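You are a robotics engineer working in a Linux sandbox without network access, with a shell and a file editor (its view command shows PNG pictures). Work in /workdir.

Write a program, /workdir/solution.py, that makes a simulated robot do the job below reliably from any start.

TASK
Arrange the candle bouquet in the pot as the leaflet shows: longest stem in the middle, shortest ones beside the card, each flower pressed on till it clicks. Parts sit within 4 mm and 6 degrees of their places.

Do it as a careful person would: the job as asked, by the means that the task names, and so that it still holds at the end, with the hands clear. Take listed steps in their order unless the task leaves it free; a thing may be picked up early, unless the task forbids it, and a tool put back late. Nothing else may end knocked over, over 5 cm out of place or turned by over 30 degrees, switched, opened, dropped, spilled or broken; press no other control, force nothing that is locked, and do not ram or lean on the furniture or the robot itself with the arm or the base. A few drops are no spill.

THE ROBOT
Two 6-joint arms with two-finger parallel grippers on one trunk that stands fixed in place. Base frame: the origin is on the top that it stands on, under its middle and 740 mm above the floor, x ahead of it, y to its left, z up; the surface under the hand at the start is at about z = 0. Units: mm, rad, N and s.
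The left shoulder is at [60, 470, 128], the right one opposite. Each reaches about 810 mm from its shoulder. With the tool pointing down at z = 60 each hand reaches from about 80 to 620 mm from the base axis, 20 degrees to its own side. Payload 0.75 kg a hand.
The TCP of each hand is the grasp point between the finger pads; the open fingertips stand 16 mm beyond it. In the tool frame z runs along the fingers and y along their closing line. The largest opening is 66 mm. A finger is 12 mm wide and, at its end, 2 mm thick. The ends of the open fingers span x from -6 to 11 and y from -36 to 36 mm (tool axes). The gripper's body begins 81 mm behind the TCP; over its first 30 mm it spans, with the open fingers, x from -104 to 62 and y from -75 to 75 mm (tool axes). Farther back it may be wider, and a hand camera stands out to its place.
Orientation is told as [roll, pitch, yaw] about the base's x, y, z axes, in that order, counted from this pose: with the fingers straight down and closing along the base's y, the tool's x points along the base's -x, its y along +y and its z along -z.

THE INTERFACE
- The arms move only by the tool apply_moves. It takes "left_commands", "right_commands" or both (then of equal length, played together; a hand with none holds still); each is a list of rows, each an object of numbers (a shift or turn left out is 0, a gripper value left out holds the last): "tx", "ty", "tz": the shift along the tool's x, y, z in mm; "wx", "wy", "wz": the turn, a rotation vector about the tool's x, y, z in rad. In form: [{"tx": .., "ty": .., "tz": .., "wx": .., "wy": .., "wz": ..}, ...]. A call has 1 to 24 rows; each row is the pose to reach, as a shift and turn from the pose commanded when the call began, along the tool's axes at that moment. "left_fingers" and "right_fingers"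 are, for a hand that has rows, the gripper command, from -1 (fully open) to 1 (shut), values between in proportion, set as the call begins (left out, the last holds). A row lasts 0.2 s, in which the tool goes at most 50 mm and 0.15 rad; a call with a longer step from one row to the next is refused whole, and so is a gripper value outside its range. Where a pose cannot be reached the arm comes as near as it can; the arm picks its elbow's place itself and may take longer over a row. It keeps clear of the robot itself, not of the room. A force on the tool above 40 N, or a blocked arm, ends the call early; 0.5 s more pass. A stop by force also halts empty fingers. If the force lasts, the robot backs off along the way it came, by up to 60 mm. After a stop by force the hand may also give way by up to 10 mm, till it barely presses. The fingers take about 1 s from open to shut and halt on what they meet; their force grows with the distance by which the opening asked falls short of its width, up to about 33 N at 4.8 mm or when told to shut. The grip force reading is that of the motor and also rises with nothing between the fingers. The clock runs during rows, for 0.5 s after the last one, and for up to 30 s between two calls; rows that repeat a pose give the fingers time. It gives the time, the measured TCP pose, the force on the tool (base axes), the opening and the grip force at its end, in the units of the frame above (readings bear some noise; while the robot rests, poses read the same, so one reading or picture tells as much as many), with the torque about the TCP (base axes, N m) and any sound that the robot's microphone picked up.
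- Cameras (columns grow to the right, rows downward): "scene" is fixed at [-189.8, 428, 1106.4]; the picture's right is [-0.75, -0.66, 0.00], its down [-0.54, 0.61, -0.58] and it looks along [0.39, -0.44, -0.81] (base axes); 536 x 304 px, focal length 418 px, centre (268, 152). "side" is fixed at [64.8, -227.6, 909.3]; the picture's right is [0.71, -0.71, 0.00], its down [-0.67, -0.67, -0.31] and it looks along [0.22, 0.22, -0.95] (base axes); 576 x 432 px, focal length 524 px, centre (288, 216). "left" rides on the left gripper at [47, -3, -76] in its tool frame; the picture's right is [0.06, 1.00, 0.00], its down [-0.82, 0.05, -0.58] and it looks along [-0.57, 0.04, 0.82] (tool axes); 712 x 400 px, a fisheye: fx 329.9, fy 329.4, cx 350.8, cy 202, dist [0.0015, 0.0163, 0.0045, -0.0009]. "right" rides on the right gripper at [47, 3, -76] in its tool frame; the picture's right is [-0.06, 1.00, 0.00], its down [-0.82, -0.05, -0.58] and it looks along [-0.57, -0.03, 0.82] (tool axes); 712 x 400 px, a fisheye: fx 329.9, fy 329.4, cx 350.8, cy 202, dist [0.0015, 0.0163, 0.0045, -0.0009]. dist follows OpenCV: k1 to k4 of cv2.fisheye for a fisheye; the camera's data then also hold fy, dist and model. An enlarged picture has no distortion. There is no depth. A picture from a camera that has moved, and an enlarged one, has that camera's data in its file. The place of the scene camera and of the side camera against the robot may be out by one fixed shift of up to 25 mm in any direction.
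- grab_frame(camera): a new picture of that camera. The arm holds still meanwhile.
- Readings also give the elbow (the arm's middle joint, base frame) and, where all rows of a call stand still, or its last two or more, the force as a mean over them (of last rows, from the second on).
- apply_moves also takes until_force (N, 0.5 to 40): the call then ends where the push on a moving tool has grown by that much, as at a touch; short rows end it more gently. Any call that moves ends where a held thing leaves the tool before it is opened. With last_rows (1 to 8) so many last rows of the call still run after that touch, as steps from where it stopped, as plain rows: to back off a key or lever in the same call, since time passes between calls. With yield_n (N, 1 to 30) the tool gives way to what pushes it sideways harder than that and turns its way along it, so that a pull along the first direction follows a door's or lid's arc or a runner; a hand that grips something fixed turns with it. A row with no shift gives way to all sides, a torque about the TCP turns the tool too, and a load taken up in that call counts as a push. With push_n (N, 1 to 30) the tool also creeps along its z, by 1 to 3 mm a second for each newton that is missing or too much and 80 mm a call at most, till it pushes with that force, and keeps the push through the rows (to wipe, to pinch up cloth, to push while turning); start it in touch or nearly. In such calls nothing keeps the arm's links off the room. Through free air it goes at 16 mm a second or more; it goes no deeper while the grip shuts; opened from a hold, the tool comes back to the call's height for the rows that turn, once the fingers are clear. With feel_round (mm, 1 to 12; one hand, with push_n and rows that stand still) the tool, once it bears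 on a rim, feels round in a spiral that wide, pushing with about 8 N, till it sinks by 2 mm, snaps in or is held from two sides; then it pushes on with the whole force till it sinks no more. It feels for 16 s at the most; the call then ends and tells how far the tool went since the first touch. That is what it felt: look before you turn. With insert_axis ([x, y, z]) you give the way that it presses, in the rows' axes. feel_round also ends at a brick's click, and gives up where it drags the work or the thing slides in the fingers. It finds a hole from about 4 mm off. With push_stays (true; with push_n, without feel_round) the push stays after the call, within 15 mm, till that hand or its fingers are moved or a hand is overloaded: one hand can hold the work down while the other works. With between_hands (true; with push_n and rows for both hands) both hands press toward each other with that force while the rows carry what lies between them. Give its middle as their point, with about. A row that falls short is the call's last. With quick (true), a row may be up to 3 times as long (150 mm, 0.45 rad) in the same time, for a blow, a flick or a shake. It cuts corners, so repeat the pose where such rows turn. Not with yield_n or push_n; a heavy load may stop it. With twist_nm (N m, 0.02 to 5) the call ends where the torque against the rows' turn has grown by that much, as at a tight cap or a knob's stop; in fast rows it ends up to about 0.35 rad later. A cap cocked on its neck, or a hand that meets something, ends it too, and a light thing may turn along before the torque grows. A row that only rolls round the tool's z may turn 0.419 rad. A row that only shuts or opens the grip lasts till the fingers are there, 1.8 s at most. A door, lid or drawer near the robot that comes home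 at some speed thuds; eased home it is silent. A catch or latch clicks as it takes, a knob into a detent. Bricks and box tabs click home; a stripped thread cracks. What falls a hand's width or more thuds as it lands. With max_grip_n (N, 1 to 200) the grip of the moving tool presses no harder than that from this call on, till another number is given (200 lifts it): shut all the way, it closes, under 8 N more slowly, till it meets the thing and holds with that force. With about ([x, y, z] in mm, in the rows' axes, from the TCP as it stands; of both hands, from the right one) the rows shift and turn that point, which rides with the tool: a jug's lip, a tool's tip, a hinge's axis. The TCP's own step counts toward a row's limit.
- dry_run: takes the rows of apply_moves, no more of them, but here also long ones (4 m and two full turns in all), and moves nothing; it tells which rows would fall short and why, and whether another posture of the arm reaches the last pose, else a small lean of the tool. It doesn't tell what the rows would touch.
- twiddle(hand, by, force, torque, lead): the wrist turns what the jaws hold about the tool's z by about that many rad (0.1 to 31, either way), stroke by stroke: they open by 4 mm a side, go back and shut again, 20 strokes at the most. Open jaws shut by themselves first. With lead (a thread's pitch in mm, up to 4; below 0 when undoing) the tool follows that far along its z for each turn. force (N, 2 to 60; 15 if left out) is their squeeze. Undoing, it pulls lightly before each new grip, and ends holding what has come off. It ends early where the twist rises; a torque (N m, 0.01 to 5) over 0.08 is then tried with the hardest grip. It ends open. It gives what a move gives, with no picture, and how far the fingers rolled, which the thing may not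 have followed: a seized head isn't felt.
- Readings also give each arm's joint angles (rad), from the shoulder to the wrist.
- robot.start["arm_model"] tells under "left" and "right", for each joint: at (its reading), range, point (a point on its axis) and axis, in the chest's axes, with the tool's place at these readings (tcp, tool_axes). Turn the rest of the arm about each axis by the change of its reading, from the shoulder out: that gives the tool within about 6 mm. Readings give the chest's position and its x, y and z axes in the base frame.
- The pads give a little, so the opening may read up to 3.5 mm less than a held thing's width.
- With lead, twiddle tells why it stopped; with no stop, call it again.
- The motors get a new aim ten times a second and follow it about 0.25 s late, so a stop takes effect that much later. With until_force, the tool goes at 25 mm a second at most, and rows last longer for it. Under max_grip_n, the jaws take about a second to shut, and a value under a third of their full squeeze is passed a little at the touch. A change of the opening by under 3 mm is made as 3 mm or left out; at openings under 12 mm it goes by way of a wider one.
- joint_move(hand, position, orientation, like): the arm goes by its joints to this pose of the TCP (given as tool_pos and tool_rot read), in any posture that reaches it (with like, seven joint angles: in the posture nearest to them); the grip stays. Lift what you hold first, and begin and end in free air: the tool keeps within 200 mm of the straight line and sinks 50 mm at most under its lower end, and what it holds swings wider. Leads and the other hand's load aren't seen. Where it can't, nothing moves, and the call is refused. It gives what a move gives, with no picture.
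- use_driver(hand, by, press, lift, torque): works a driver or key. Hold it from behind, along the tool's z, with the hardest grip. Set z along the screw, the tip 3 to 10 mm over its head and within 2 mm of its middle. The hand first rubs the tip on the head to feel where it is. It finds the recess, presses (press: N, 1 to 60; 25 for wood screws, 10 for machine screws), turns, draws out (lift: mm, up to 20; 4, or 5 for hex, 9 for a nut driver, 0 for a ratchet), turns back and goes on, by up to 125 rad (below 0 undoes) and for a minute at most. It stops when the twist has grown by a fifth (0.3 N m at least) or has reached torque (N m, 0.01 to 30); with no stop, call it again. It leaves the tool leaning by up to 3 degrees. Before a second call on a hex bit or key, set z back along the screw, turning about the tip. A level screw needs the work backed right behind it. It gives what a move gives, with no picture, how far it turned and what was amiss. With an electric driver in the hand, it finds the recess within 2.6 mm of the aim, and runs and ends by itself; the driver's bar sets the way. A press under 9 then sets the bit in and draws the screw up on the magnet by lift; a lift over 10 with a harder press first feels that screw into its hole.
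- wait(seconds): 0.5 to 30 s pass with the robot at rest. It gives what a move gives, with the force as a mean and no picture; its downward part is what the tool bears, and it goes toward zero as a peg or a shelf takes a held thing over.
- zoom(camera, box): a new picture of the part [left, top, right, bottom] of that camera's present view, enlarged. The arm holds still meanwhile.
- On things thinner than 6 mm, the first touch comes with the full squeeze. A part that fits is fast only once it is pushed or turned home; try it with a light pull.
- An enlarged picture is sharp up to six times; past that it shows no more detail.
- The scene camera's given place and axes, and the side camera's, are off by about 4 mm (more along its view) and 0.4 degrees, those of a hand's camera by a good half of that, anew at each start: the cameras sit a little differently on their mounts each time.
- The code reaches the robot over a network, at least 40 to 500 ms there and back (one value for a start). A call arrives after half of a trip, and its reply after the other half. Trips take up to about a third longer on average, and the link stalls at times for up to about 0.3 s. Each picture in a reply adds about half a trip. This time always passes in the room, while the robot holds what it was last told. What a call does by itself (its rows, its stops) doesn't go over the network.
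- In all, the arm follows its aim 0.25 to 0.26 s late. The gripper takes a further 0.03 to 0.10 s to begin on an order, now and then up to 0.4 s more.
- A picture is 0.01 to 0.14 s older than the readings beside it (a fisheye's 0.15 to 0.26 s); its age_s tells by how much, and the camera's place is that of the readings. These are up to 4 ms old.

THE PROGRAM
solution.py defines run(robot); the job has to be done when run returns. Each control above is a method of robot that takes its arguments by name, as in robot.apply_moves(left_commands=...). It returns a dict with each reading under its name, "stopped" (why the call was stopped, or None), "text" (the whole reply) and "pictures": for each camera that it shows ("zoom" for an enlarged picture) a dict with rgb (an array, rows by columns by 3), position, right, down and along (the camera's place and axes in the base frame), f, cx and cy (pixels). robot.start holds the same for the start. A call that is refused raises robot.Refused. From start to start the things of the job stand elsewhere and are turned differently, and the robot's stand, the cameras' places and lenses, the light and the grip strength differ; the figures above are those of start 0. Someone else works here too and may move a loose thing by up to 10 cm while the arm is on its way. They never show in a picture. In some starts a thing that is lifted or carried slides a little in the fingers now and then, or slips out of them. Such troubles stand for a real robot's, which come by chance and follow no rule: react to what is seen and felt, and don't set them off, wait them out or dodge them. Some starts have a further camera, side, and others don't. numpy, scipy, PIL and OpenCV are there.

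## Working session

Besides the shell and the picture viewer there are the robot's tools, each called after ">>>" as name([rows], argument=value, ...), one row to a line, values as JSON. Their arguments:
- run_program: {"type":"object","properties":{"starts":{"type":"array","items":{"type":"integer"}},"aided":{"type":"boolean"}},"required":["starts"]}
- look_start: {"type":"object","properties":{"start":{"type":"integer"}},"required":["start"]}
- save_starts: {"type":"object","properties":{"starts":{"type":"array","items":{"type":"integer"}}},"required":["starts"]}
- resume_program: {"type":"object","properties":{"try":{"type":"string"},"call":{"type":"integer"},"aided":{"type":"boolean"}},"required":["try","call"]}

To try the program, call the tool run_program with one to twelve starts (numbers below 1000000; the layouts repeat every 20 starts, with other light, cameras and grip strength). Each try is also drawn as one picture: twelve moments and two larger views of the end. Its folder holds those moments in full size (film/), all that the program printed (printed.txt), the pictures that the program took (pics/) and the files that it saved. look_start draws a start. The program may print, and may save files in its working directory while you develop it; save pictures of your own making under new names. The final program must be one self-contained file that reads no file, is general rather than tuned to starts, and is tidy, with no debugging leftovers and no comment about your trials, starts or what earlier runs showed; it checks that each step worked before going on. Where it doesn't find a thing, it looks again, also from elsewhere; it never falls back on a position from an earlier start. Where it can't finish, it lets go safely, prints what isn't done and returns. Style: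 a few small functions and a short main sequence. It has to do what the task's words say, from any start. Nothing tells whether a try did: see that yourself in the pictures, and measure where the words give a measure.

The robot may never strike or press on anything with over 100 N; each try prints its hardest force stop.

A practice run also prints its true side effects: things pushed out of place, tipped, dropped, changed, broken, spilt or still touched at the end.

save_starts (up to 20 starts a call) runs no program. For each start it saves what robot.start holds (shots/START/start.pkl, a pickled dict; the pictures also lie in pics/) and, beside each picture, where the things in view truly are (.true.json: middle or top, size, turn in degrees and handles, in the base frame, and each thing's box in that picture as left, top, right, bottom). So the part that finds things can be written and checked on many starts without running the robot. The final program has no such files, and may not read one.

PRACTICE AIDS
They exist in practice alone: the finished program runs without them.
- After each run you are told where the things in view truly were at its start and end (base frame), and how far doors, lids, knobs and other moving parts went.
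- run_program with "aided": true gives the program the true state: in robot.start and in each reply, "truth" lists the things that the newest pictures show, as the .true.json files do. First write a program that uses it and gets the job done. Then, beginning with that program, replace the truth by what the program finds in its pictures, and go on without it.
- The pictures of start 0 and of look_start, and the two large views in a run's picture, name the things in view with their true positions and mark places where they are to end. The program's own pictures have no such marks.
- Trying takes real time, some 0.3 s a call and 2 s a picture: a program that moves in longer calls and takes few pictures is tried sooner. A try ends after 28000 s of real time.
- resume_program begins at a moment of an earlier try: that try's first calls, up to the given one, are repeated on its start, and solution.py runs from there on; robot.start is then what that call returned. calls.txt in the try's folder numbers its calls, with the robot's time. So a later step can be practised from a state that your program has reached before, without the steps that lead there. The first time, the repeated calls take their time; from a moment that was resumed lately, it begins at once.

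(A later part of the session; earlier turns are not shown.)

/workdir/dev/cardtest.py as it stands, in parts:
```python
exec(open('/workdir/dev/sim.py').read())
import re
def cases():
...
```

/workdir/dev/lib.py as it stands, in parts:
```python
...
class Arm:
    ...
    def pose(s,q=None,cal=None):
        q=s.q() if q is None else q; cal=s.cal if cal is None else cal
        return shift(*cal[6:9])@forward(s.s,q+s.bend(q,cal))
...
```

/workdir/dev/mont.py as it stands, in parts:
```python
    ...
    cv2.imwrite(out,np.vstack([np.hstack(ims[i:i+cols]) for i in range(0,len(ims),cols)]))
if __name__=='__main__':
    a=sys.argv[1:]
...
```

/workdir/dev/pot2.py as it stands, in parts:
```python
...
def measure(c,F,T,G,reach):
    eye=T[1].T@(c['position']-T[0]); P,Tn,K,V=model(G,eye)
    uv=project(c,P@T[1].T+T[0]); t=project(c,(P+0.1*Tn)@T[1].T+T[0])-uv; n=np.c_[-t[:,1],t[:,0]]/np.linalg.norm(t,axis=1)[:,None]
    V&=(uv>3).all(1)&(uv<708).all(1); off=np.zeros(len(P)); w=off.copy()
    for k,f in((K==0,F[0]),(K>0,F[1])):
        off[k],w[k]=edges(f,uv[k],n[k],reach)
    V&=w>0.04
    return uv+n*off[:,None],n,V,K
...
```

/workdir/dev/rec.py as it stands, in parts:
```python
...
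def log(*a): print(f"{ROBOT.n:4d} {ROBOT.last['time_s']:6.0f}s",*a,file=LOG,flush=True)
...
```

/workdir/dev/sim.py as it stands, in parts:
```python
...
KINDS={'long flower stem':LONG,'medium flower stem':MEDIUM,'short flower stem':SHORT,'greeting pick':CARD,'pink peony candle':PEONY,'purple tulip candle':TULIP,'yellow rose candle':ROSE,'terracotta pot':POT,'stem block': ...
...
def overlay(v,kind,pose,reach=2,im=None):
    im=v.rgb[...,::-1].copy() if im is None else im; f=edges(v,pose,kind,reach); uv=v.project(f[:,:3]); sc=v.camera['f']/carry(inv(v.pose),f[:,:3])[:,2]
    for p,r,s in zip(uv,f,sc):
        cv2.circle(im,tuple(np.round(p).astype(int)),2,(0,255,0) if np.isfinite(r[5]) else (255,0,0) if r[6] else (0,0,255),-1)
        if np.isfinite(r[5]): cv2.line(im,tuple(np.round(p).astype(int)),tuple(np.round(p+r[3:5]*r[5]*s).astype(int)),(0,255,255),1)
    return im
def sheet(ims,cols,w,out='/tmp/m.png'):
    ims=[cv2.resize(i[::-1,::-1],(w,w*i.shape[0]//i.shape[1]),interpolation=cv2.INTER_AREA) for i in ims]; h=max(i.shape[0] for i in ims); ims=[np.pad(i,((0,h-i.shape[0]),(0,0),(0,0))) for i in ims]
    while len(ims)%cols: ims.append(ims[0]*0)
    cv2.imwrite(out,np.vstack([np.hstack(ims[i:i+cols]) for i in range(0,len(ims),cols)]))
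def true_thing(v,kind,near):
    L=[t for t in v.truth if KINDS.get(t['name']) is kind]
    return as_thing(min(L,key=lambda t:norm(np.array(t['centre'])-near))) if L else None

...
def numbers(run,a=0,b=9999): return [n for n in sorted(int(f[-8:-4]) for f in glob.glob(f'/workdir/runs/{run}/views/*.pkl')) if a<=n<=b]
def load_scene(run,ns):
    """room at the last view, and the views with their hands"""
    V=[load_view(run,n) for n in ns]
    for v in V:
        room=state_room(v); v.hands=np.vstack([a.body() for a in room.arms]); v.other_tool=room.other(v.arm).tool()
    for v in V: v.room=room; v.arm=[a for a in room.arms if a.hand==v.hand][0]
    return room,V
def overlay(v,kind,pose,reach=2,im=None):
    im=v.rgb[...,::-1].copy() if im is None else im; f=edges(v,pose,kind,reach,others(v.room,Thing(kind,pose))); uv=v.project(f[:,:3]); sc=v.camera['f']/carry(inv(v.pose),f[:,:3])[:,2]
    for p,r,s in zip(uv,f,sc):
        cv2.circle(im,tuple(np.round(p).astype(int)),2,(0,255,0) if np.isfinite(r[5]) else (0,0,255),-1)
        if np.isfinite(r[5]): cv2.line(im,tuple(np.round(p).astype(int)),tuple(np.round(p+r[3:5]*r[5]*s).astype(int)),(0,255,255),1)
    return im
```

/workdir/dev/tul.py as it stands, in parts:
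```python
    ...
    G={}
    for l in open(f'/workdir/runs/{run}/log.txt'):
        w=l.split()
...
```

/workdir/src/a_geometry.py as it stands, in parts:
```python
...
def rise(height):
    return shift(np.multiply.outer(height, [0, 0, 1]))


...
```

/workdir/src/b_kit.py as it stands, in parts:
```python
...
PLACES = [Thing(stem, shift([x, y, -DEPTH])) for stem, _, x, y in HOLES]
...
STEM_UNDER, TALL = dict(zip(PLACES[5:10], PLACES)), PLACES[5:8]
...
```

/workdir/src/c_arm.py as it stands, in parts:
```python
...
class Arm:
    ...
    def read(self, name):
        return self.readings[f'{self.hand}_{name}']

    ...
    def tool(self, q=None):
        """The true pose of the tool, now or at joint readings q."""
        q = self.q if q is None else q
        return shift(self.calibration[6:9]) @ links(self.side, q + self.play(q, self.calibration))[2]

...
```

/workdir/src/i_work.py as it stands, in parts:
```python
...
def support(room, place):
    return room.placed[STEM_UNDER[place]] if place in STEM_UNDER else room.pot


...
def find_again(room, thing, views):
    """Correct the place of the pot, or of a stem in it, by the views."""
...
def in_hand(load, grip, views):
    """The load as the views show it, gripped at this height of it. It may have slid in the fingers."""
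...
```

>>> run_program(starts=[227,233,214,243,269,211], aided=true)

```text
start 227: the program ran to its end; ended at 1696 s after 1063 calls; force stops 0; side effects: none; picture: runs/035_start227/film.png
truly, at the start (base frame, mm): terracotta pot middle [345.0, -12.0, 38.0], turned -87.0 degrees; long flower stem middle [424.0, 195.0, 86.0], turned -86.0 degrees; medium flower stem middle [428.0, 137.0, 67.0], turned -86.0 degrees; medium flower stem middle [364.0, 189.0, 67.0], turned -86.0 degrees; short flower stem middle [368.0, 133.0, 48.0], turned -86.0 degrees; short flower stem middle [304.0, 184.0, 48.0], turned -86.0 degrees; greeting pick middle [308.0, 128.0, 38.0], turned -86.0 degrees; pink peony candle middle [387.0, -156.0, 20.0], turned -35.0 degrees; purple tulip candle middle [211.0, -109.0, 23.0], turned -81.0 degrees; purple tulip candle middle [373.0, -233.0, 17.0], turned 80.0 degrees; yellow rose candle middle [147.0, -121.0, 19.0], turned -157.0 degrees; yellow rose candle middle [175.0, -202.0, 19.0], turned 121.0 degrees; stem block middle [366.0, 161.0, 14.0], turned -86.0 degrees; brass-footed wick middle [230.0, 325.0, 45.0], turned -90.0 degrees; yellow wax layer middle [320.0, 340.0, 8.0], turned -90.0 degrees; leaflet middle [571.0, -30.0, 133.0], turned -90.0 degrees
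truly, at the end (base frame, mm): terracotta pot middle [345.0, -12.0, 38.0], turned -87.0 degrees; long flower stem middle [349.0, -12.0, 125.0], turned -118.0 degrees; medium flower stem middle [379.0, -44.0, 106.0], turned -36.0 degrees; medium flower stem middle [375.0, 24.0, 106.0], turned 165.0 degrees; short flower stem middle [322.0, 24.0, 87.0], turned 1.0 degrees; short flower stem middle [327.0, -51.0, 87.0], turned -122.0 degrees; greeting pick middle [299.0, -15.0, 77.0], turned -86.0 degrees; pink peony candle middle [349.0, -12.0, 215.0], turned -51.0 degrees; purple tulip candle middle [375.0, 24.0, 180.0], turned -74.0 degrees; purple tulip candle middle [379.0, -44.0, 180.0], turned -52.0 degrees; yellow rose candle middle [327.0, -51.0, 139.0], turned -118.0 degrees; yellow rose candle middle [322.0, 24.0, 139.0], turned 116.0 degrees; brass-footed wick middle [230.0, 395.0, 45.0], turned -90.0 degrees; yellow wax layer middle [320.0, 340.0, 8.0], turned -90.0 degrees; brass-footed wick middle [230.0, 325.0, 45.0], turned -90.0 degrees; pink wax layer middle [405.0, 340.0, 7.0], turned -90.0 degrees
The bouquet is finished.

start 233: the program ran to its end; ended at 1597 s after 1170 calls; force stops 0; side effects: none; picture: runs/035_start233/film.png
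truly, at the start (base frame, mm): terracotta pot middle [293.0, -82.0, 38.0], turned -85.0 degrees; long flower stem middle [364.0, 109.0, 86.0], turned -81.0 degrees; medium flower stem middle [373.0, 51.0, 67.0], turned -81.0 degrees; medium flower stem middle [305.0, 98.0, 67.0], turned -81.0 degrees; short flower stem middle [313.0, 42.0, 48.0], turned -81.0 degrees; short flower stem middle [246.0, 89.0, 48.0], turned -81.0 degrees; greeting pick middle [254.0, 33.0, 38.0], turned -81.0 degrees; pink peony candle middle [402.0, -177.0, 20.0], turned -6.0 degrees; purple tulip candle middle [253.0, -222.0, 23.0], turned -81.0 degrees; purple tulip candle middle [410.0, -306.0, 17.0], turned -173.0 degrees; yellow rose candle middle [177.0, -148.0, 19.0], turned -179.0 degrees; yellow rose candle middle [158.0, -261.0, 19.0], turned -160.0 degrees; stem block middle [309.0, 70.0, 14.0], turned -81.0 degrees; leaflet middle [579.0, 39.0, 133.0], turned -86.0 degrees; brass-footed wick middle [230.0, 275.0, 45.0], turned -90.0 degrees; yellow wax layer middle [320.0, 290.0, 8.0], turned -90.0 degrees
truly, at the end (base frame, mm): terracotta pot middle [295.0, -78.0, 38.0], turned -80.0 degrees; long flower stem middle [300.0, -78.0, 125.0], turned -48.0 degrees; medium flower stem middle [333.0, -107.0, 106.0], turned -68.0 degrees; medium flower stem middle [321.0, -40.0, 106.0], turned -70.0 degrees; short flower stem middle [270.0, -44.0, 87.0], turned 64.0 degrees; short flower stem middle [282.0, -118.0, 87.0], turned -91.0 degrees; greeting pick middle [250.0, -85.0, 77.0], turned -80.0 degrees; pink peony candle middle [301.0, -79.0, 215.0], turned -75.0 degrees; purple tulip candle middle [321.0, -40.0, 180.0], turned -78.0 degrees; purple tulip candle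 middle [333.0, -107.0, 180.0], turned -43.0 degrees; yellow rose candle middle [270.0, -44.0, 139.0], turned 172.0 degrees; yellow rose candle middle [283.0, -117.0, 139.0], turned 85.0 degrees; brass-footed wick middle [230.0, 345.0, 45.0], turned -90.0 degrees; yellow wax layer middle [320.0, 290.0, 8.0], turned -90.0 degrees; wax strawberry middle [225.0, 435.0, 16.0], turned -90.0 degrees; brass-footed wick middle [230.0, 275.0, 45.0], turned -90.0 degrees
Trouble: the left arm has not arrived.
The bouquet is finished.

start 214: the program ran to its end; ended at 2204 s after 1338 calls; force stops 0; side effects: none; picture: runs/035_start214/film.png
truly, at the start (base frame, mm): terracotta pot middle [328.0, -31.0, 38.0], turned -74.0 degrees; long flower stem middle [344.0, 159.0, 86.0], turned -99.0 degrees; medium flower stem middle [334.0, 101.0, 67.0], turned -99.0 degrees; medium flower stem middle [284.0, 166.0, 67.0], turned -99.0 degrees; short flower stem middle [275.0, 111.0, 48.0], turned -99.0 degrees; short flower stem middle [225.0, 176.0, 48.0], turned -99.0 degrees; greeting pick middle [216.0, 121.0, 38.0], turned -99.0 degrees; pink peony candle middle [409.0, -165.0, 20.0], turned -166.0 degrees; purple tulip candle middle [210.0, -76.0, 17.0], turned -13.0 degrees; purple tulip candle middle [282.0, -156.0, 17.0], turned -154.0 degrees; yellow rose candle middle [140.0, -129.0, 19.0], turned 138.0 degrees; yellow rose candle middle [282.0, -286.0, 19.0], turned -3.0 degrees; stem block middle [280.0, 139.0, 14.0], turned -99.0 degrees; leaflet middle [595.0, -26.0, 133.0], turned -88.0 degrees; brass-footed wick middle [230.0, 325.0, 45.0], turned -90.0 degrees; yellow wax layer middle [320.0, 340.0, 8.0], turned -90.0 degrees
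truly, at the end (base frame, mm): terracotta pot middle [328.0, -31.0, 38.0], turned -74.0 degrees; long flower stem middle [333.0, -30.0, 125.0], turned -71.0 degrees; medium flower stem middle [367.0, -55.0, 106.0], turned -87.0 degrees; medium flower stem middle [349.0, 11.0, 106.0], turned -49.0 degrees; short flower stem middle [319.0, -73.0, 87.0], turned 33.0 degrees; short flower stem middle [298.0, 0.0, 87.0], turned 65.0 degrees; greeting pick middle [283.0, -44.0, 77.0], turned -74.0 degrees; pink peony candle middle [334.0, -31.0, 215.0], turned -87.0 degrees; purple tulip candle middle [349.0, 11.0, 180.0], turned 51.0 degrees; purple tulip candle middle [367.0, -55.0, 180.0], turned -43.0 degrees; yellow rose candle middle [298.0, 0.0, 139.0], turned 119.0 degrees; yellow rose candle middle [320.0, -74.0, 139.0], turned 98.0 degrees; brass-footed wick middle [230.0, 395.0, 45.0], turned -90.0 degrees; yellow wax layer middle [320.0, 340.0, 8.0], turned -90.0 degrees; brass-footed wick middle [230.0, 325.0, 45.0], turned -90.0 degrees; pink wax layer middle [405.0, 340.0, 7.0], turned -90.0 degrees
The bouquet is finished.

start 243: the program ran to its end; ended at 1710 s after 1112 calls; force stops 0; side effects: none; picture: runs/035_start243/film.png
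truly, at the start (base frame, mm): terracotta pot middle [355.0, -20.0, 38.0], turned -87.0 degrees; long flower stem middle [288.0, 196.0, 86.0], turned -69.0 degrees; medium flower stem middle [309.0, 142.0, 67.0], turned -69.0 degrees; medium flower stem middle [233.0, 172.0, 67.0], turned -69.0 degrees; short flower stem middle [253.0, 120.0, 48.0], turned -69.0 degrees; short flower stem middle [177.0, 150.0, 48.0], turned -69.0 degrees; greeting pick middle [197.0, 98.0, 38.0], turned -69.0 degrees; pink peony candle middle [359.0, -159.0, 20.0], turned -134.0 degrees; purple tulip candle middle [227.0, -81.0, 17.0], turned 168.0 degrees; purple tulip candle middle [261.0, -229.0, 17.0], turned 69.0 degrees; yellow rose candle middle [157.0, -96.0, 19.0], turned -111.0 degrees; yellow rose candle middle [71.0, -99.0, 19.0], turned -24.0 degrees; stem block middle [243.0, 146.0, 14.0], turned -69.0 degrees; leaflet middle [602.0, -126.0, 133.0], turned -90.0 degrees; brass-footed wick middle [230.0, 325.0, 45.0], turned -90.0 degrees; yellow wax layer middle [320.0, 340.0, 8.0], turned -90.0 degrees
truly, at the end (base frame, mm): terracotta pot middle [355.0, -20.0, 38.0], turned -87.0 degrees; long flower stem middle [359.0, -20.0, 125.0], turned 82.0 degrees; medium flower stem middle [389.0, -53.0, 106.0], turned -23.0 degrees; medium flower stem middle [385.0, 15.0, 106.0], turned -17.0 degrees; short flower stem middle [333.0, 17.0, 87.0], turned 106.0 degrees; short flower stem middle [338.0, -60.0, 87.0], turned -26.0 degrees; greeting pick middle [309.0, -23.0, 77.0], turned 93.0 degrees; pink peony candle middle [359.0, -20.0, 215.0], turned 146.0 degrees; purple tulip candle middle [385.0, 15.0, 180.0], turned 68.0 degrees; purple tulip candle middle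 [389.0, -53.0, 180.0], turned -66.0 degrees; yellow rose candle middle [333.0, 17.0, 139.0], turned -21.0 degrees; yellow rose candle middle [338.0, -60.0, 139.0], turned -131.0 degrees; yellow wax layer middle [320.0, 340.0, 8.0], turned -90.0 degrees; brass-footed wick middle [230.0, 395.0, 45.0], turned -90.0 degrees; brass-footed wick middle [230.0, 325.0, 45.0], turned -90.0 degrees; pink wax layer middle [405.0, 340.0, 7.0], turned -90.0 degrees
Trouble: refused: it found no way there; nothing moved.
The bouquet is finished.

start 269: the program ran to its end; ended at 1687 s after 1217 calls; force stops 0; side effects: none; picture: runs/035_start269/film.png
truly, at the start (base frame, mm): terracotta pot middle [335.0, 64.0, 38.0], turned -130.0 degrees; long flower stem middle [412.0, 297.0, 86.0], turned -77.0 degrees; medium flower stem middle [425.0, 239.0, 67.0], turned -77.0 degrees; medium flower stem middle [354.0, 281.0, 67.0], turned -77.0 degrees; short flower stem middle [366.0, 226.0, 48.0], turned -77.0 degrees; short flower stem middle [296.0, 268.0, 48.0], turned -77.0 degrees; greeting pick middle [308.0, 213.0, 38.0], turned -77.0 degrees; pink peony candle middle [417.0, -71.0, 20.0], turned -109.0 degrees; purple tulip candle middle [331.0, -77.0, 17.0], turned 100.0 degrees; purple tulip candle middle [259.0, -179.0, 17.0], turned 17.0 degrees; yellow rose candle middle [173.0, 69.0, 19.0], turned -81.0 degrees; yellow rose candle middle [61.0, -76.0, 19.0], turned -136.0 degrees; stem block middle [360.0, 254.0, 14.0], turned -77.0 degrees; yellow wax layer middle [320.0, 440.0, 8.0], turned -90.0 degrees; brass-footed wick middle [230.0, 425.0, 45.0], turned -90.0 degrees; pink wax layer middle [405.0, 440.0, 7.0], turned -90.0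 degrees
truly, at the end (base frame, mm): terracotta pot middle [335.0, 64.0, 38.0], turned -130.0 degrees; long flower stem middle [338.0, 62.0, 125.0], turned 26.0 degrees; medium flower stem middle [337.0, 18.0, 106.0], turned 61.0 degrees; medium flower stem middle [381.0, 70.0, 106.0], turned 152.0 degrees; short flower stem middle [344.0, 106.0, 87.0], turned -75.0 degrees; short flower stem middle [295.0, 48.0, 87.0], turned 47.0 degrees; greeting pick middle [300.0, 94.0, 77.0], turned -129.0 degrees; pink peony candle middle [338.0, 63.0, 215.0], turned -130.0 degrees; purple tulip candle middle [381.0, 70.0, 180.0], turned -27.0 degrees; purple tulip candle middle [337.0, 18.0, 180.0], turned -78.0 degrees; yellow rose candle middle [344.0, 106.0, 139.0], turned -34.0 degrees; yellow rose candle middle [295.0, 48.0, 139.0], turned 69.0 degrees; brass-footed wick middle [230.0, 425.0, 45.0], turned -90.0 degrees; yellow wax layer middle [320.0, 440.0, 8.0], turned -90.0 degrees; pink wax layer middle [405.0, 440.0, 7.0], turned -90.0 degrees; stem block middle [361.0, 254.0, 14.0], turned -78.0 degrees
The bouquet is finished.

start 211: the program ran to its end; ended at 2296 s after 1577 calls; force stops 0; side effects: none; picture: runs/035_start211/film.png
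truly, at the start (base frame, mm): terracotta pot middle [307.0, 71.0, 38.0], turned 75.0 degrees; long flower stem middle [334.0, 286.0, 86.0], turned -74.0 degrees; medium flower stem middle [351.0, 230.0, 67.0], turned -74.0 degrees; medium flower stem middle [277.0, 267.0, 67.0], turned -74.0 degrees; short flower stem middle [293.0, 213.0, 48.0], turned -74.0 degrees; short flower stem middle [220.0, 251.0, 48.0], turned -74.0 degrees; greeting pick middle [235.0, 197.0, 38.0], turned -74.0 degrees; pink peony candle middle [412.0, -53.0, 20.0], turned 66.0 degrees; purple tulip candle middle [320.0, -68.0, 23.0], turned -95.0 degrees; purple tulip candle middle [238.0, -161.0, 17.0], turned -65.0 degrees; yellow rose candle middle [205.0, -59.0, 19.0], turned 79.0 degrees; yellow rose candle middle [124.0, -105.0, 19.0], turned 95.0 degrees; stem block middle [285.0, 240.0, 14.0], turned -74.0 degrees; brass-footed wick middle [230.0, 425.0, 45.0], turned -90.0 degrees; yellow wax layer middle [320.0, 440.0, 8.0], turned -90.0 degrees; pink wax layer middle [405.0, 440.0, 7.0], turned -90.0 degrees
truly, at the end (base frame, mm): terracotta pot middle [315.0, 62.0, 38.0], turned 77.0 degrees; long flower stem middle [311.0, 63.0, 125.0], turned 63.0 degrees; medium flower stem middle [276.0, 36.0, 106.0], turned 68.0 degrees; medium flower stem middle [290.0, 102.0, 106.0], turned 5.0 degrees; short flower stem middle [327.0, 21.0, 87.0], turned -67.0 degrees; short flower stem middle [342.0, 95.0, 87.0], turned -173.0 degrees; greeting pick middle [359.0, 52.0, 77.0], turned 77.0 degrees; pink peony candle middle [311.0, 63.0, 215.0], turned 137.0 degrees; purple tulip candle middle [290.0, 102.0, 180.0], turned -136.0 degrees; purple tulip candle middle [275.0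, 37.0, 180.0], turned -160.0 degrees; yellow rose candle middle [342.0, 95.0, 139.0], turned -37.0 degrees; yellow rose candle middle [328.0, 22.0, 139.0], turned -158.0 degrees; brass-footed wick middle [230.0, 425.0, 45.0], turned -90.0 degrees; yellow wax layer middle [320.0, 440.0, 8.0], turned -90.0 degrees; pink wax layer middle [405.0, 440.0, 7.0], turned -90.0 degrees; stem block middle [282.0, 243.0, 14.0], turned -74.0 degrees
Trouble: the peony does not go onto its peg.
Trouble: the rose does not go onto its peg.
Trouble: the rose does not go onto its peg.
The bouquet is finished.
```

```bash
cd /workdir; for s in 211 233 243; do echo == $s; ./lg 035_start$s | grep -E 'TROUBLE|STRAIGHT|FEEL|TURN|END'; done; grep -n -B22 -A2 'TROUBLE the peony does not' runs/035_start211/log.txt | cut -c1-175 | sed -E 's/ +/ /g'
```

```text
== 211
558 TROUBLE the peony does not go onto its peg ['attempt', 'arrange', 'work', 'deliver', 'press_on']
591 TROUBLE no free way for the left arm ['arrange', 'survey', 'sweep', 'turn_to', 'travel']
1016 TROUBLE the rose does not go onto its peg ['attempt', 'arrange', 'work', 'deliver', 'press_on']
1046 TROUBLE no free way for the left arm ['arrange', 'survey', 'sweep', 'turn_to', 'travel']
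1080 TROUBLE the rose does not go onto its peg ['attempt', 'arrange', 'work', 'deliver', 'press_on']
1191 PLAN TURN slot_merit -15.3 left 1 angle 60 merit 7.1 pot[310.4 75.9 75.0 y78 t0.0](310 72 38 y79 t0) -> pot[279.0 17.9 75.0 y
1336 PLAN TURN home_merit -9.4 left 1 angle -60 merit 2.6 pot[287.2 18.8 75.0 y131 t0.0](285 14 38 y131 t0) -> pot[326.1 72.1 75.0
1428 # STRAIGHTEN tulip [ 2.3 -1.9 0. ]
1475 # STRAIGHTEN peony [-3.5 -1.9 0. ]
1527 # STRAIGHTEN tulip [ 2.8 -1.4 0. ]
1577 END 11
== 233
972 TROUBLE the left arm has not arrived ['two_views', 'look', 'turn_to', 'travel', 'swing']
1008 TROUBLE no free way for the left arm ['arrange', 'survey', 'sweep', 'turn_to', 'travel']
1079 # STRAIGHTEN tulip [-1.4 2.5 0. ]
1122 # STRAIGHTEN peony [-1.8 -2.6 0. ]
1170 END 11
== 243
1112 END 11
133- 484 664s fit check [480, 484] short[337.0 107.6 86.7 y76 t0.5](336 103 87 y-175 t0) m0.76 d [ 0.4 0.4 -0.3 0.4 0.2 -0. ]
134- 484 664s CHECK 3 0.7 [ 0.1 0.6 -0.3] true 0.5 t0
135- 490 673s best refit [488] peony[415.1 -48.7 21.6 y-6 t3.1](412 -53 20 y66 t0) m0.84 d [ 5.3 -5.1 1.8 -2.8 -1.3 -6. ]
136- 495 678s best refit [488, 493] peony[415.2 -48.9 21.3 y-7 t3.4](412 -53 20 y66 t0) m0.71 d [ 6. -3.6 1.5 2.3 -2.5 -6.9]
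137- 495 678s best refit [488, 493] peony[415.5 -49.1 21.8 y-6 t0.0](412 -53 20 y66 t0) m0.81 d [ 0.2 -0.3 0.6 0. -0. -6.4]
138- 495 678s PLAN peony[415.5 -49.1 19.5 y-6 t0.0](412 -53 20 y66 t0) right merit 8.1 tilt 30 z 22 w 47 5 
139- 502 686s fit seize [502] peony[415.5 -48.9 19.7 y-6 t0.0](412 -53 20 y66 t0) m0.91 d [ 0. 0.3 0.2 0. -0. -0. ]
140- 503 688s settle [-0. -0.7 -2.9] [-4.3, -7.7, 1.2]
141- 507 690s fit seize [507] peony[415.4 -49.0 19.9 y-6 t0.0](412 -53 20 y66 t0) m0.93 d [-0.1 -0.2 0.2 -0. 0. -0. ]
142- 510 696s settle [-1.7 -0.6 -1.9] [-4.7, -6.7, 1.5]
143- 517 708s took gap 44.0 [0.6, 0.7, -4.9]
144- 531 728s fit find_again [526, 531] long [303.7 77.0 122.9 y76 t1.1](303 72 125 y64 t0) m0.80 d [-1.6 1.1 -0.3 -0.3 -0.1 -0. ]
145- 531 728s best in_hand [526, 531] peony[301.6 77.0 255.5 y76 t0.5](301 71 254 y138 t1) m0.48 d [ 1.3 2.2 2.1 -0. 0. 0. ]
146- 531 728s best in_hand [526, 531] peony[302.1 73.1 251.8 y76 t6.3](301 71 254 y138 t1) m0.50 d [-0.7 -0.1 -1.6 -2.7 -5.1 0.1]
147- 531 728s corr 3.2
148- 533 732s settle [-0.4 0.2 -1. ] [8.3, 15.1, 4.6]
149- 543 748s fit find_again [538, 543] long [303.3 76.2 123.4 y76 t0.8](303 72 125 y64 t0) m0.82 d [-0.5 -0. 0.5 -0.1 -0.3 0. ]
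150- 543 748s best in_hand [538, 543] peony[302.0 75.7 229.9 y76 t0.3](304 71 229 y138 t1) m0.55 d [-1.7 1.9 -1. 0. -0. -0. ]
151- 543 748s best in_hand [538, 543] peony[306.2 77.8 227.5 y76 t1.3](304 71 229 y138 t1) m0.52 d [ 0.9 -1.9 -3.3 -0.9 1.3 0.1]
152- 543 748s corr 1.7
153- 545 752s settle [ 0.4 -0.6 -0.4] [8.7, 15.4, 4.1]
154- 558 765s lower [0.4 1. 8.3] [4.5, 7.7, 16.3] gap 44.0
155: 558 765s TROUBLE the peony does not go onto its peg ['attempt', 'arrange', 'work', 'deliver', 'press_on']
156- 559 768s SURVEY
157- 591 812s TROUBLE no free way for the left arm ['arrange', 'survey', 'sweep', 'turn_to', 'travel']
```

```bash
cd /workdir && ./lg 035_start211 985 1016; echo; ./lg 035_start211 1047 1135 | cut -c1-150; echo == 233; ./lg 035_start233 955 975; sed -n '966,975p' runs/035_start233/calls.txt
```

```text
993 find_again [987, 993] short[317.8 34.2 86.2 y76 t0.2](316 29 87 y-74 t0) m0.83 d [ 0.4 -0.2 -0.2 0. -0. 0. ]
993 in_hand [987, 993] rose[321.1 37.2 150.9 y75 t0.2](318 32 152 y-161 t0) m0.58 d [ 4.2 -2.5 0.3 0. -0. -0.1]
993 in_hand [987, 993] rose[321.5 37.6 151.5 y76 t5.5](318 32 152 y-161 t0) m0.73 d [ 3.1 -2.1 0.9 2.1 5. 0.2]
993 corr 4.5
994 settle [0.7 0.5 1. ] [1.3, 1.7, 3.4]
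1001 find_again [997, 1001] short[318.0 35.0 86.4 y76 t0.2](316 29 87 y-74 t0) m0.74 d [ 0.9 0.1 0.2 0. -0. -0. ]
1001 in_hand [997, 1001] rose[315.9 31.6 150.9 y76 t0.3](316 28 153 y-161 t0) m0.62 d [-2.9 2.1 -0.7 0. 0. -0. ]
1001 in_hand [997, 1001] rose[315.8 31.6 151.1 y76 t3.4](316 28 153 y-161 t0) m0.64 d [-3.4 3. -0.6 2.7 1.7 -0. ]
1001 corr 4.3
1002 settle [0.5 0.3 0.1] [-1.8, -2.4, 0.8]
1011 find_again [1007, 1011] short[315.1 35.0 86.3 y76 t0.3](316 29 87 y-74 t0) m0.76 d [-0.7 2.8 -0.2 0.1 -0. -0. ]
1011 in_hand [1007, 1011] rose[315.2 34.7 151.6 y75 t0.4](318 32 152 y-162 t1) m0.66 d [-0.9 2.4 1.4 0. 0. 0.1]
1011 in_hand [1007, 1011] rose[316.3 35.7 153.0 y76 t13.1](318 32 152 y-162 t1) m0.64 d [ 0.1 5.7 3.3 12.9 0.6 0.1]
1011 corr 0.7
1012 settle [0.4 0.4 0.3] [1.4, 0.7, 2.7]
1016 lower [-0.3 0.7 7.2] [6.3, 7.9, 12.9] gap 35.5
1016 TROUBLE the rose does not go onto its peg ['attempt', 'arrange', 'work', 'deliver', 'press_on']

1055 pot pot[308.9 75.8 75.0 y76 t0.0](307 71 38 y75 t0) [1022, 1025, 1028, 1031, 1034, 1037, 1040, 1043, 1046, 1050, 1054]
1055 find_placed [1046, 1050, 1054] short[318.7 34.0 85.7 y76 t0.6](316 29 87 y-74 t0) m0.39 d [-0.5 -3. -0.5 0.3 -0.1 -0. ]
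1055 find_placed [1046, 1050, 1054] peony[303.4 80.0 213.7 y76 t0.1](300 75 215 y133 t1) m0.75 d [-1.3 4.2 -0.4 -0.1 -0. -0. ]
1055 find_placed [1046, 1050, 1054] tulip[286.2 117.2 179.3 y76 t0.0](284 112 180 y-140 t0) m0.86 d [ 0.2 0. 0.4 0. -0. 0. ]
1055 find_placed [1046, 1050, 1054] tulip[271.8 50.1 180.0 y76 t0.0](270 46 180 y-160 t1) m0.93 d [-0.4 -0.4 0.3 0. 0. 0. ]
1055 find_placed [1046, 1050, 1054] rose[338.1 108.7 138.5 y76 t0.0](336 103 139 y-39 t0) m0.73 d [ 1. -0.2 -0.1 -0. 0. 0. ]
1055 find_placed [1046, 1050, 1054] rose[319.5 35.9 138.7 y76 t0.0](336 103 139 y-39 t0) m0.15 d [ 1.9 0. 0.2 -0. 0. -0. ]
1055 parts block[282.8 248.3 14.0 y-164 t0.0](282 243 14 y-74 t0) greet[232.5 203.9 36.6 y107 t7.5](232 200 38 y-74 t0) MISSING []
1055 surveyed pot[308.9 75.8 75.0 y76 t0.0](307 71 38 y75 t0) far 449 left 377 9 cpu 124
1064 find_again [1059, 1064] short[316.8 33.8 85.7 y76 t0.3](316 29 87 y-74 t0) m0.74 d [-1.1 -1.4 -0.6 -0. 0. -0. ]
1064 in_hand [1059, 1064] rose[319.1 31.5 172.6 y76 t0.2](321 30 174 y-161 t0) m0.58 d [-1. -0.8 -1.2 0. 0. 0. ]
1064 in_hand [1059, 1064] rose[319.3 31.5 172.7 y76 t1.1](321 30 174 y-161 t0) m0.58 d [-1.1 -0.6 -1. 1.2 0.3 -0. ]
1064 corr 0.7
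1066 settle [-0.2 0. 1. ] [1.5, 1.4, 3.2]
1074 find_again [1069, 1074] short[317.5 33.9 85.7 y76 t0.3](316 29 87 y-74 t0) m0.80 d [ 0.2 -0.6 -0. -0. -0. 0. ]
1074 in_hand [1069, 1074] rose[317.2 34.0 151.5 y76 t0.4](318 32 153 y-161 t1) m0.59 d [ 0.6 -0.7 0.3 0. 0. -0. ]
1074 in_hand [1069, 1074] rose[317.3 34.2 151.8 y76 t2.3](318 32 153 y-161 t1) m0.57 d [ 0.8 -0.1 0.6 2.1 0. 0.1]
1074 corr 0.4
1075 settle [-0.5 -0. 0.6] [0.6, 1.3, 3.6]
1080 lower [-0.6 1. 6.6] [2.6, 5.1, 12.5] gap 35.5
1080 TROUBLE the rose does not go onto its peg ['attempt', 'arrange', 'work', 'deliver', 'press_on']
1081 SURVEY
1120 pot pot[309.1 75.9 75.0 y76 t0.0](307 71 38 y75 t0) [1086, 1089, 1092, 1095, 1098, 1101, 1104, 1107, 1110, 1113, 1116, 1119]
1120 find_placed [1113, 1116, 1119] short[319.0 34.0 85.1 y76 t0.3](317 29 87 y-74 t0) m0.50 d [ 0.2 -1.2 -0.6 0.1 0.1 0. ]
1120 find_placed [1113, 1116, 1119] peony[303.6 80.0 213.6 y76 t0.1](300 75 215 y133 t1) m0.75 d [-1.3 4.1 -0.5 -0.1 0. -0. ]
1120 find_placed [1113, 1116, 1119] tulip[286.4 117.3 178.8 y76 t0.0](284 112 180 y-140 t0) m0.74 d [ 0.4 -0.2 -0.1 -0. -0. -0. ]
1120 find_placed [1113, 1116, 1119] tulip[272.3 50.1 179.5 y76 t0.0](270 46 180 y-160 t1) m0.73 d [-0.3 -0.6 -0.2 0. -0. -0. ]
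1120 find_placed [1113, 1116, 1119] rose[337.8 108.8 138.4 y76 t0.0](336 103 139 y-39 t0) m0.78 d [ 0.8 0.1 -0.2 -0. 0. -0. ]
1120 find_placed [1113, 1116, 1119] greet[352.6 64.8 76.7 y76 t0.1](232 200 38 y-74 t0) m0.10 d [-0.2 1.1 -0.3 -0.1 -0. -0.1]
1120 parts block[283.2 248.8 14.0 y-164 t0.0](282 243 14 y-74 t0) greet[232.0 205.9 36.2 y107 t7.1](232 200 38 y-74 t0) MISSING []
1120 surveyed pot[309.1 75.9 75.0 y76 t0.0](307 71 38 y75 t0) far 449 left 377 9 cpu 136
1128 find_again [1124, 1128] short[316.2 33.6 85.1 y76 t0.3](317 29 87 y-74 t0) m0.80 d [-0.8 1.4 -0.5 0. -0. -0. ]
1128 in_hand [1124, 1128] rose[319.5 33.6 173.4 y76 t0.6](320 31 176 y-161 t1) m0.88 d [ 0.7 -0.9 -0.5 -0. 0. -0. ]
1128 in_hand [1124, 1128] rose[319.7 33.8 173.5 y76 t1.8](320 31 176 y-161 t1) m0.89 d [ 0.9 -1.4 -0.4 -1.3 0.1 -0. ]
1128 corr 2.8
1129 settle [-0.3 0. -0.8] [2.5, 1.9, 4.3]
== 233
960 took gap 41.2 [0.8, 2.1, -4.5]
969 in_hand [965, 969] greet[246.5 -85.7 135.4 y-84 t2.7](245 -88 135 y-84 t3) m0.86 d [-0.3 -0.6 1. -1.7 1.6 0.6]
969 in_hand [965, 969] greet[246.6 -86.2 135.5 y-85 t4.1](245 -88 135 y-84 t3) m0.89 d [-0.8 -0.7 1.1 -1.8 3.2 0.3]
969 corr 1.9
970 settle [ 0.1 -0.5 -2.4] [-0.1, -2.8, 1.2]
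972 TROUBLE the left arm has not arrived ['two_views', 'look', 'turn_to', 'travel', 'swing']
972 let go left [-11.5, 6.3, 27.8] 61.6
966 1298.0 s joint_move
967 1299.4 s joint_move
968 1300.5 s wait
969 1300.5 s zoom
970 1303.0 s apply_moves
971 1305.8 s joint_move
972 1310.3 s joint_move
973 1311.7 s apply_moves
974 1313.7 s apply_moves
975 1316.6 s apply_moves
```

```bash
cd /workdir && cat > /tmp/v211.py <<'E'
exec(open('/workdir/dev/sim.py').read())
run='035_start211'; ims=[]
for last in 545,1005:
    ns=numbers(run,0,last)[-2:]; print(ns)
    room,V=load_scene(run,ns); arm=[a for a in room.arms if a.load][0]; (load,)=room.held()
    place=[p for p in PLACES if p not in room.placed and p.kind is load.kind]
    under=min([room.placed[STEM_UNDER[p]] for p in place],key=lambda t:norm((t.middle-load.middle)[:2]))
    find_again(room,under,V)
    W=[copy(v) for v in V]
    for v in W: v.pose=arm.tool()@inv(v.other_tool)@v.pose
    held=in_hand(load,inv(arm.load.pose)[2,3],W)
    for v,w in zip(V,W):
        im=overlay(v,under.kind,under.pose); ims.append(overlay(w,held.kind,held.pose,im=im))
sheet(ims,2,600)
E
python3 /tmp/v211.py
```

```text
[538, 543]
[997, 1001]
```

View /tmp/m.png

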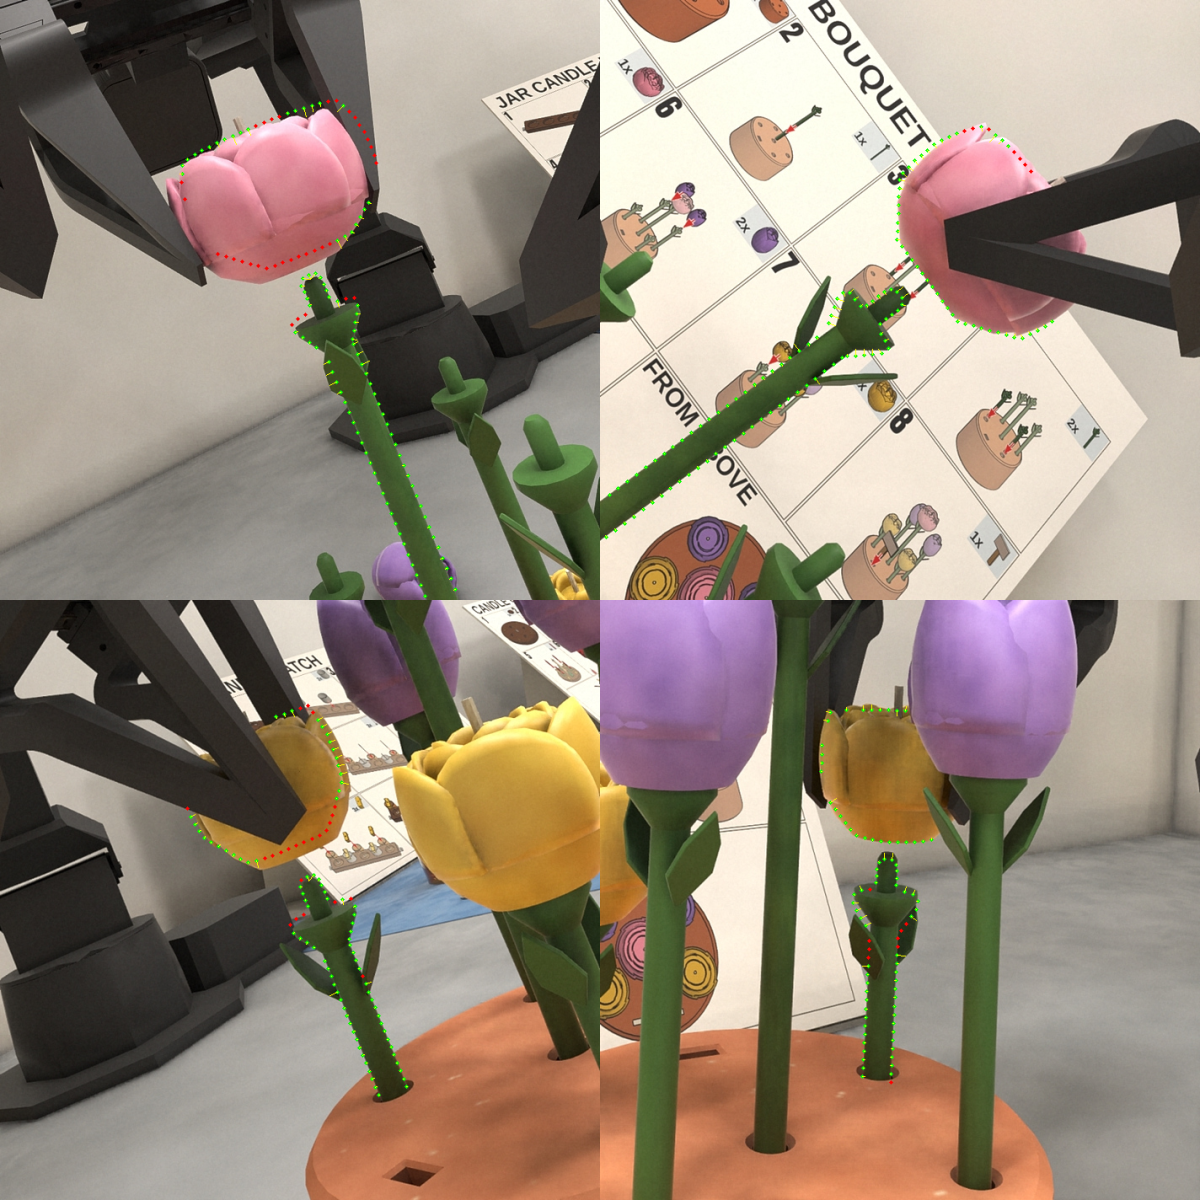

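```bash
cd /workdir && cat > dev/pegtest.py <<'E'
"""replay every measure() of a flower; error of the flower's place against the stem's, by the truth"""
import re
exec(open('/workdir/dev/sim.py').read())
def cases(runs):
    for run in runs:
        seen=set()
        for l in open(f'/workdir/runs/{run}/log.txt'):
            m=re.search(r'in_hand \[(\d+), (\d+)\] (peony|tulip|rose)',l)
            if m and m[1] not in seen: seen.add(m[1]); yield run,[int(m[1]),int(m[2])]
def replay(run,ns):
    room,V=load_scene(run,ns); arm=[a for a in room.arms if a.load][0]; (load,)=room.held()
    place=min([p for p in PLACES if p not in room.placed and p.kind is load.kind],key=lambda p:norm((room.placed[STEM_UNDER[p]].middle-load.middle)[:2]))
    globals()['two_views']=lambda *a,**k:V
    measure(room,arm,place); (held,)=room.held(); under=support(room,place)
    t1,t2=true_thing(V[1],held.kind,held.middle),true_thing(V[1],under.kind,under.middle)
    c=lambda t:(t.pose@rise(t.kind.length/2))[:3,3]
    tilt=[t['tilt'] for t in V[1].truth if KINDS.get(t['name']) is held.kind and norm(t['centre']-c(t1))<1][0]
    return (c(held)-c(under))-(c(t1)-c(t2)),held.kind.name,np.degrees(np.arccos(held.pose[2,2]))-tilt
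if __name__=='__main__':
    out={}
    if os.environ.get('PATCH'): exec(open(os.environ['PATCH']).read()) 
    for run,ns in cases(sys.argv[2:]):
        try: out[run,ns[1]]=replay(run,ns)
        except Trouble as e: print(run,ns,e)
        except (AttributeError,IndexError,ValueError) as e: pass
    pickle.dump(out,open(sys.argv[1],'wb'))
E
sed -i 's/^import re$/import re,os/' dev/pegtest.py
cat > /tmp/pegsum.py <<'E'
import pickle,sys,numpy as np
for tag in sys.argv[1:]:
    o={}
    for h in 'ab': o.update(pickle.load(open(f'/tmp/peg_{tag}_{h}.pkl','rb')))
    e=np.array([np.linalg.norm(v[0][:2]) for v in o.values()]); z=np.array([abs(v[0][2]) for v in o.values()]); t=np.array([abs(v[2]) for v in o.values()])
    print(tag,len(e),'rms %.2f p90 %.2f'%(np.sqrt((e**2).mean()),np.percentile(e,90)),'>2:',(e>2).sum(),'>2.5:',(e>2.5).sum(),'z rms %.2f max %.1f'%(np.sqrt((z**2).mean()),z.max()),'tilt>3:',(t>3).sum())
    print('  ',[(k[0][-3:],k[1],v[1],round(float(np.linalg.norm(v[0][:2])),1)) for k,v in sorted(o.items(),key=lambda kv:-np.linalg.norm(kv[1][0][:2]))[:9]])
E
cat > /tmp/peg.sh <<'E'
cd /workdir
python3 dev/pegtest.py /tmp/peg_$1_a.pkl $(ls runs | grep -E '^(035|025|023)_') &
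python3 dev/pegtest.py /tmp/peg_$1_b.pkl $(ls runs | grep -E '^(033|026|027)_'); wait
E
time bash /tmp/peg.sh old; python3 /tmp/pegsum.py old
```

```text
old 315 rms 1.10 p90 1.53 >2: 13 >2.5: 8 z rms 1.18 max 3.6 tilt>3: 13
   [('t71', 669, 'tulip', 5.3), ('211', 1064, 'rose', 4.1), ('211', 1140, 'rose', 4.1), ('211', 1152, 'rose', 3.9), ('211', 1074, 'rose', 3.8), ('211', 1011, 'rose', 3.8), ('211', 981, 'rose', 3.1), ('t77', 808, 'rose', 2.9), ('211', 543, 'peony', 2.5)]
real	0m26.543s
user	0m44.114s
sys	0m0.804s
```

```bash
cd /workdir && cat > solution.py <<'E'
def run(robot):
    s=robot.start
    for k in 'time_s','left_joint angles','right_joint angles','left_tool_pos','left_force','right_force','stopped': print(k,s.get(k))
    print(s['text'][:300])
    r=robot.grab_frame(camera='scene'); robot.grab_frame(camera='left')
E
```

```text
(no output)
```

>>> resume_program(try="035_start233", call=972, aided=true)

```text
start 233: the program ran to its end; ended at 1311 s after 2 calls; force stops 0; side effects: fb pick is still touched; picture: runs/036_start233/film.png
truly, at the start (base frame, mm): terracotta pot middle [293.0, -82.0, 38.0], turned -85.0 degrees; long flower stem middle [364.0, 109.0, 86.0], turned -81.0 degrees; medium flower stem middle [373.0, 51.0, 67.0], turned -81.0 degrees; medium flower stem middle [305.0, 98.0, 67.0], turned -81.0 degrees; short flower stem middle [313.0, 42.0, 48.0], turned -81.0 degrees; short flower stem middle [246.0, 89.0, 48.0], turned -81.0 degrees; greeting pick middle [254.0, 33.0, 38.0], turned -81.0 degrees; pink peony candle middle [402.0, -177.0, 20.0], turned -6.0 degrees; purple tulip candle middle [253.0, -222.0, 23.0], turned -81.0 degrees; purple tulip candle middle [410.0, -306.0, 17.0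], turned -173.0 degrees; yellow rose candle middle [177.0, -148.0, 19.0], turned -179.0 degrees; yellow rose candle middle [158.0, -261.0, 19.0], turned -160.0 degrees; stem block middle [309.0, 70.0, 14.0], turned -81.0 degrees; leaflet middle [579.0, 39.0, 133.0], turned -86.0 degrees; brass-footed wick middle [230.0, 275.0, 45.0], turned -90.0 degrees; yellow wax layer middle [320.0, 290.0, 8.0], turned -90.0 degrees
truly, at the end (base frame, mm): terracotta pot middle [295.0, -78.0, 43.0], turned -83.0 degrees; long flower stem middle [299.0, -66.0, 130.0], turned -52.0 degrees; medium flower stem middle [332.0, -99.0, 114.0], turned -71.0 degrees; medium flower stem middle [324.0, -29.0, 106.0], turned -46.0 degrees; short flower stem middle [271.0, -37.0, 89.0], turned 55.0 degrees; short flower stem middle [280.0, -112.0, 97.0], turned -87.0 degrees; greeting pick middle [249.0, -84.0, 114.0], turned -85.0 degrees; pink peony candle middle [299.0, -54.0, 219.0], turned -79.0 degrees; purple tulip candle middle [325.0, -14.0, 178.0], turned -59.0 degrees; purple tulip candle middle [333.0, -89.0, 187.0], turned -47.0 degrees; yellow rose candle middle [271.0, -30.0, 140.0], turned 163.0 degrees; yellow rose candle middle [280.0, -105.0, 148.0], turned 89.0 degrees; stem block middle [307.0, 65.0, 14.0], turned -80.0 degrees; leaflet middle [579.0, 39.0, 133.0], turned -86.0 degrees; brass-footed wick middle [230.0, 275.0, 45.0], turned -90.0 degrees; yellow wax layer middle [320.0, 290.0, 8.0], turned -90.0 degrees
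time_s 1310.3
left_joint angles [0.803, 0.763, 0.0, 0.693, -2.197, -1.468, 0.658]
right_joint angles [1.396, 0.175, 0.0, 1.766, -0.642, 1.134, -1.548]
left_tool_pos [348.8, -60.5, 224.5]
left_force [-13.0, 6.5, 27.8]
right_force [0.9, 2.6, 7.0]
stopped None
time_s: 1310.3
left_tool_pos: [348.8, -60.5, 224.5]
left_tool_rot: [0.918, -0.363, 2.81]
left_force: [-13.0, 6.5, 27.8]
left_ft_torque: [0.97, 0.14, 0.18]
left_finger_gap: 61.6
left_gripper_force: 0.0
left_joint angles: [0.803, 0.763, 0.0, 0.693, -2.197, -1.468, 0.658]
left_elbow: [234.0, 290.1, 304
```

>>> resume_program(try="035_start233", call=971, aided=true)

```text
start 233: the program ran to its end; ended at 1306 s after 2 calls; force stops 0; side effects: fb pick is still touched; picture: runs/037_start233/film.png
truly, at the start (base frame, mm): terracotta pot middle [293.0, -82.0, 38.0], turned -85.0 degrees; long flower stem middle [364.0, 109.0, 86.0], turned -81.0 degrees; medium flower stem middle [373.0, 51.0, 67.0], turned -81.0 degrees; medium flower stem middle [305.0, 98.0, 67.0], turned -81.0 degrees; short flower stem middle [313.0, 42.0, 48.0], turned -81.0 degrees; short flower stem middle [246.0, 89.0, 48.0], turned -81.0 degrees; greeting pick middle [254.0, 33.0, 38.0], turned -81.0 degrees; pink peony candle middle [402.0, -177.0, 20.0], turned -6.0 degrees; purple tulip candle middle [253.0, -222.0, 23.0], turned -81.0 degrees; purple tulip candle middle [410.0, -306.0, 17.0], turned -173.0 degrees; yellow rose candle middle [177.0, -148.0, 19.0], turned -179.0 degrees; yellow rose candle middle [158.0, -261.0, 19.0], turned -160.0 degrees; stem block middle [309.0, 70.0, 14.0], turned -81.0 degrees; leaflet middle [579.0, 39.0, 133.0], turned -86.0 degrees; brass-footed wick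 middle [230.0, 275.0, 45.0], turned -90.0 degrees; yellow wax layer middle [320.0, 290.0, 8.0], turned -90.0 degrees
truly, at the end (base frame, mm): terracotta pot middle [293.0, -82.0, 38.0], turned -85.0 degrees; long flower stem middle [296.0, -79.0, 125.0], turned -55.0 degrees; medium flower stem middle [327.0, -113.0, 106.0], turned -73.0 degrees; medium flower stem middle [320.0, -44.0, 106.0], turned -52.0 degrees; short flower stem middle [270.0, -46.0, 87.0], turned 53.0 degrees; short flower stem middle [276.0, -122.0, 87.0], turned -90.0 degrees; greeting pick middle [247.0, -86.0, 111.0], turned -85.0 degrees; pink peony candle middle [296.0, -76.0, 215.0], turned -81.0 degrees; purple tulip candle middle [318.0, -43.0, 180.0], turned -65.0 degrees; purple tulip candle middle [327.0, -113.0, 180.0], turned -49.0 degrees; yellow rose candle middle [270.0, -46.0, 139.0], turned 160.0 degrees; yellow rose candle middle [276.0, -122.0, 139.0], turned 87.0 degrees; stem block middle [307.0, 65.0, 14.0], turned -80.0 degrees; leaflet middle [579.0, 39.0, 133.0], turned -86.0 degrees; brass-footed wick middle [230.0, 345.0, 45.0], turned -90.0 degrees; brass-footed wick middle [230.0, 275.0, 45.0], turned -90.0 degrees
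time_s 1305.8
left_joint angles [0.56, -0.264, 0.0, 1.41, -0.394, 1.806, -0.19]
right_joint angles [1.396, 0.175, 0.0, 1.775, -0.63, 1.134, -1.548]
left_tool_pos [340.5, 382.4, 374.6]
left_force [-0.7, 0.9, -4.4]
right_force [-0.3, -2.3, 0.4]
stopped None
time_s: 1305.8
left_tool_pos: [340.5, 382.4, 374.6]
left_tool_rot: [0.396, -0.138, -0.646]
left_force: [-0.7, 0.9, -4.4]
left_ft_torque: [0.01, -0.24, -0.07]
left_finger_gap: 65.9
left_gripper_force: 0.0
left_joint angles: [0.56, -0.264, 0.0, 1.41, -0.394, 1.806, -0.19]
left_elbow: [42.0, 481.1, 433
```

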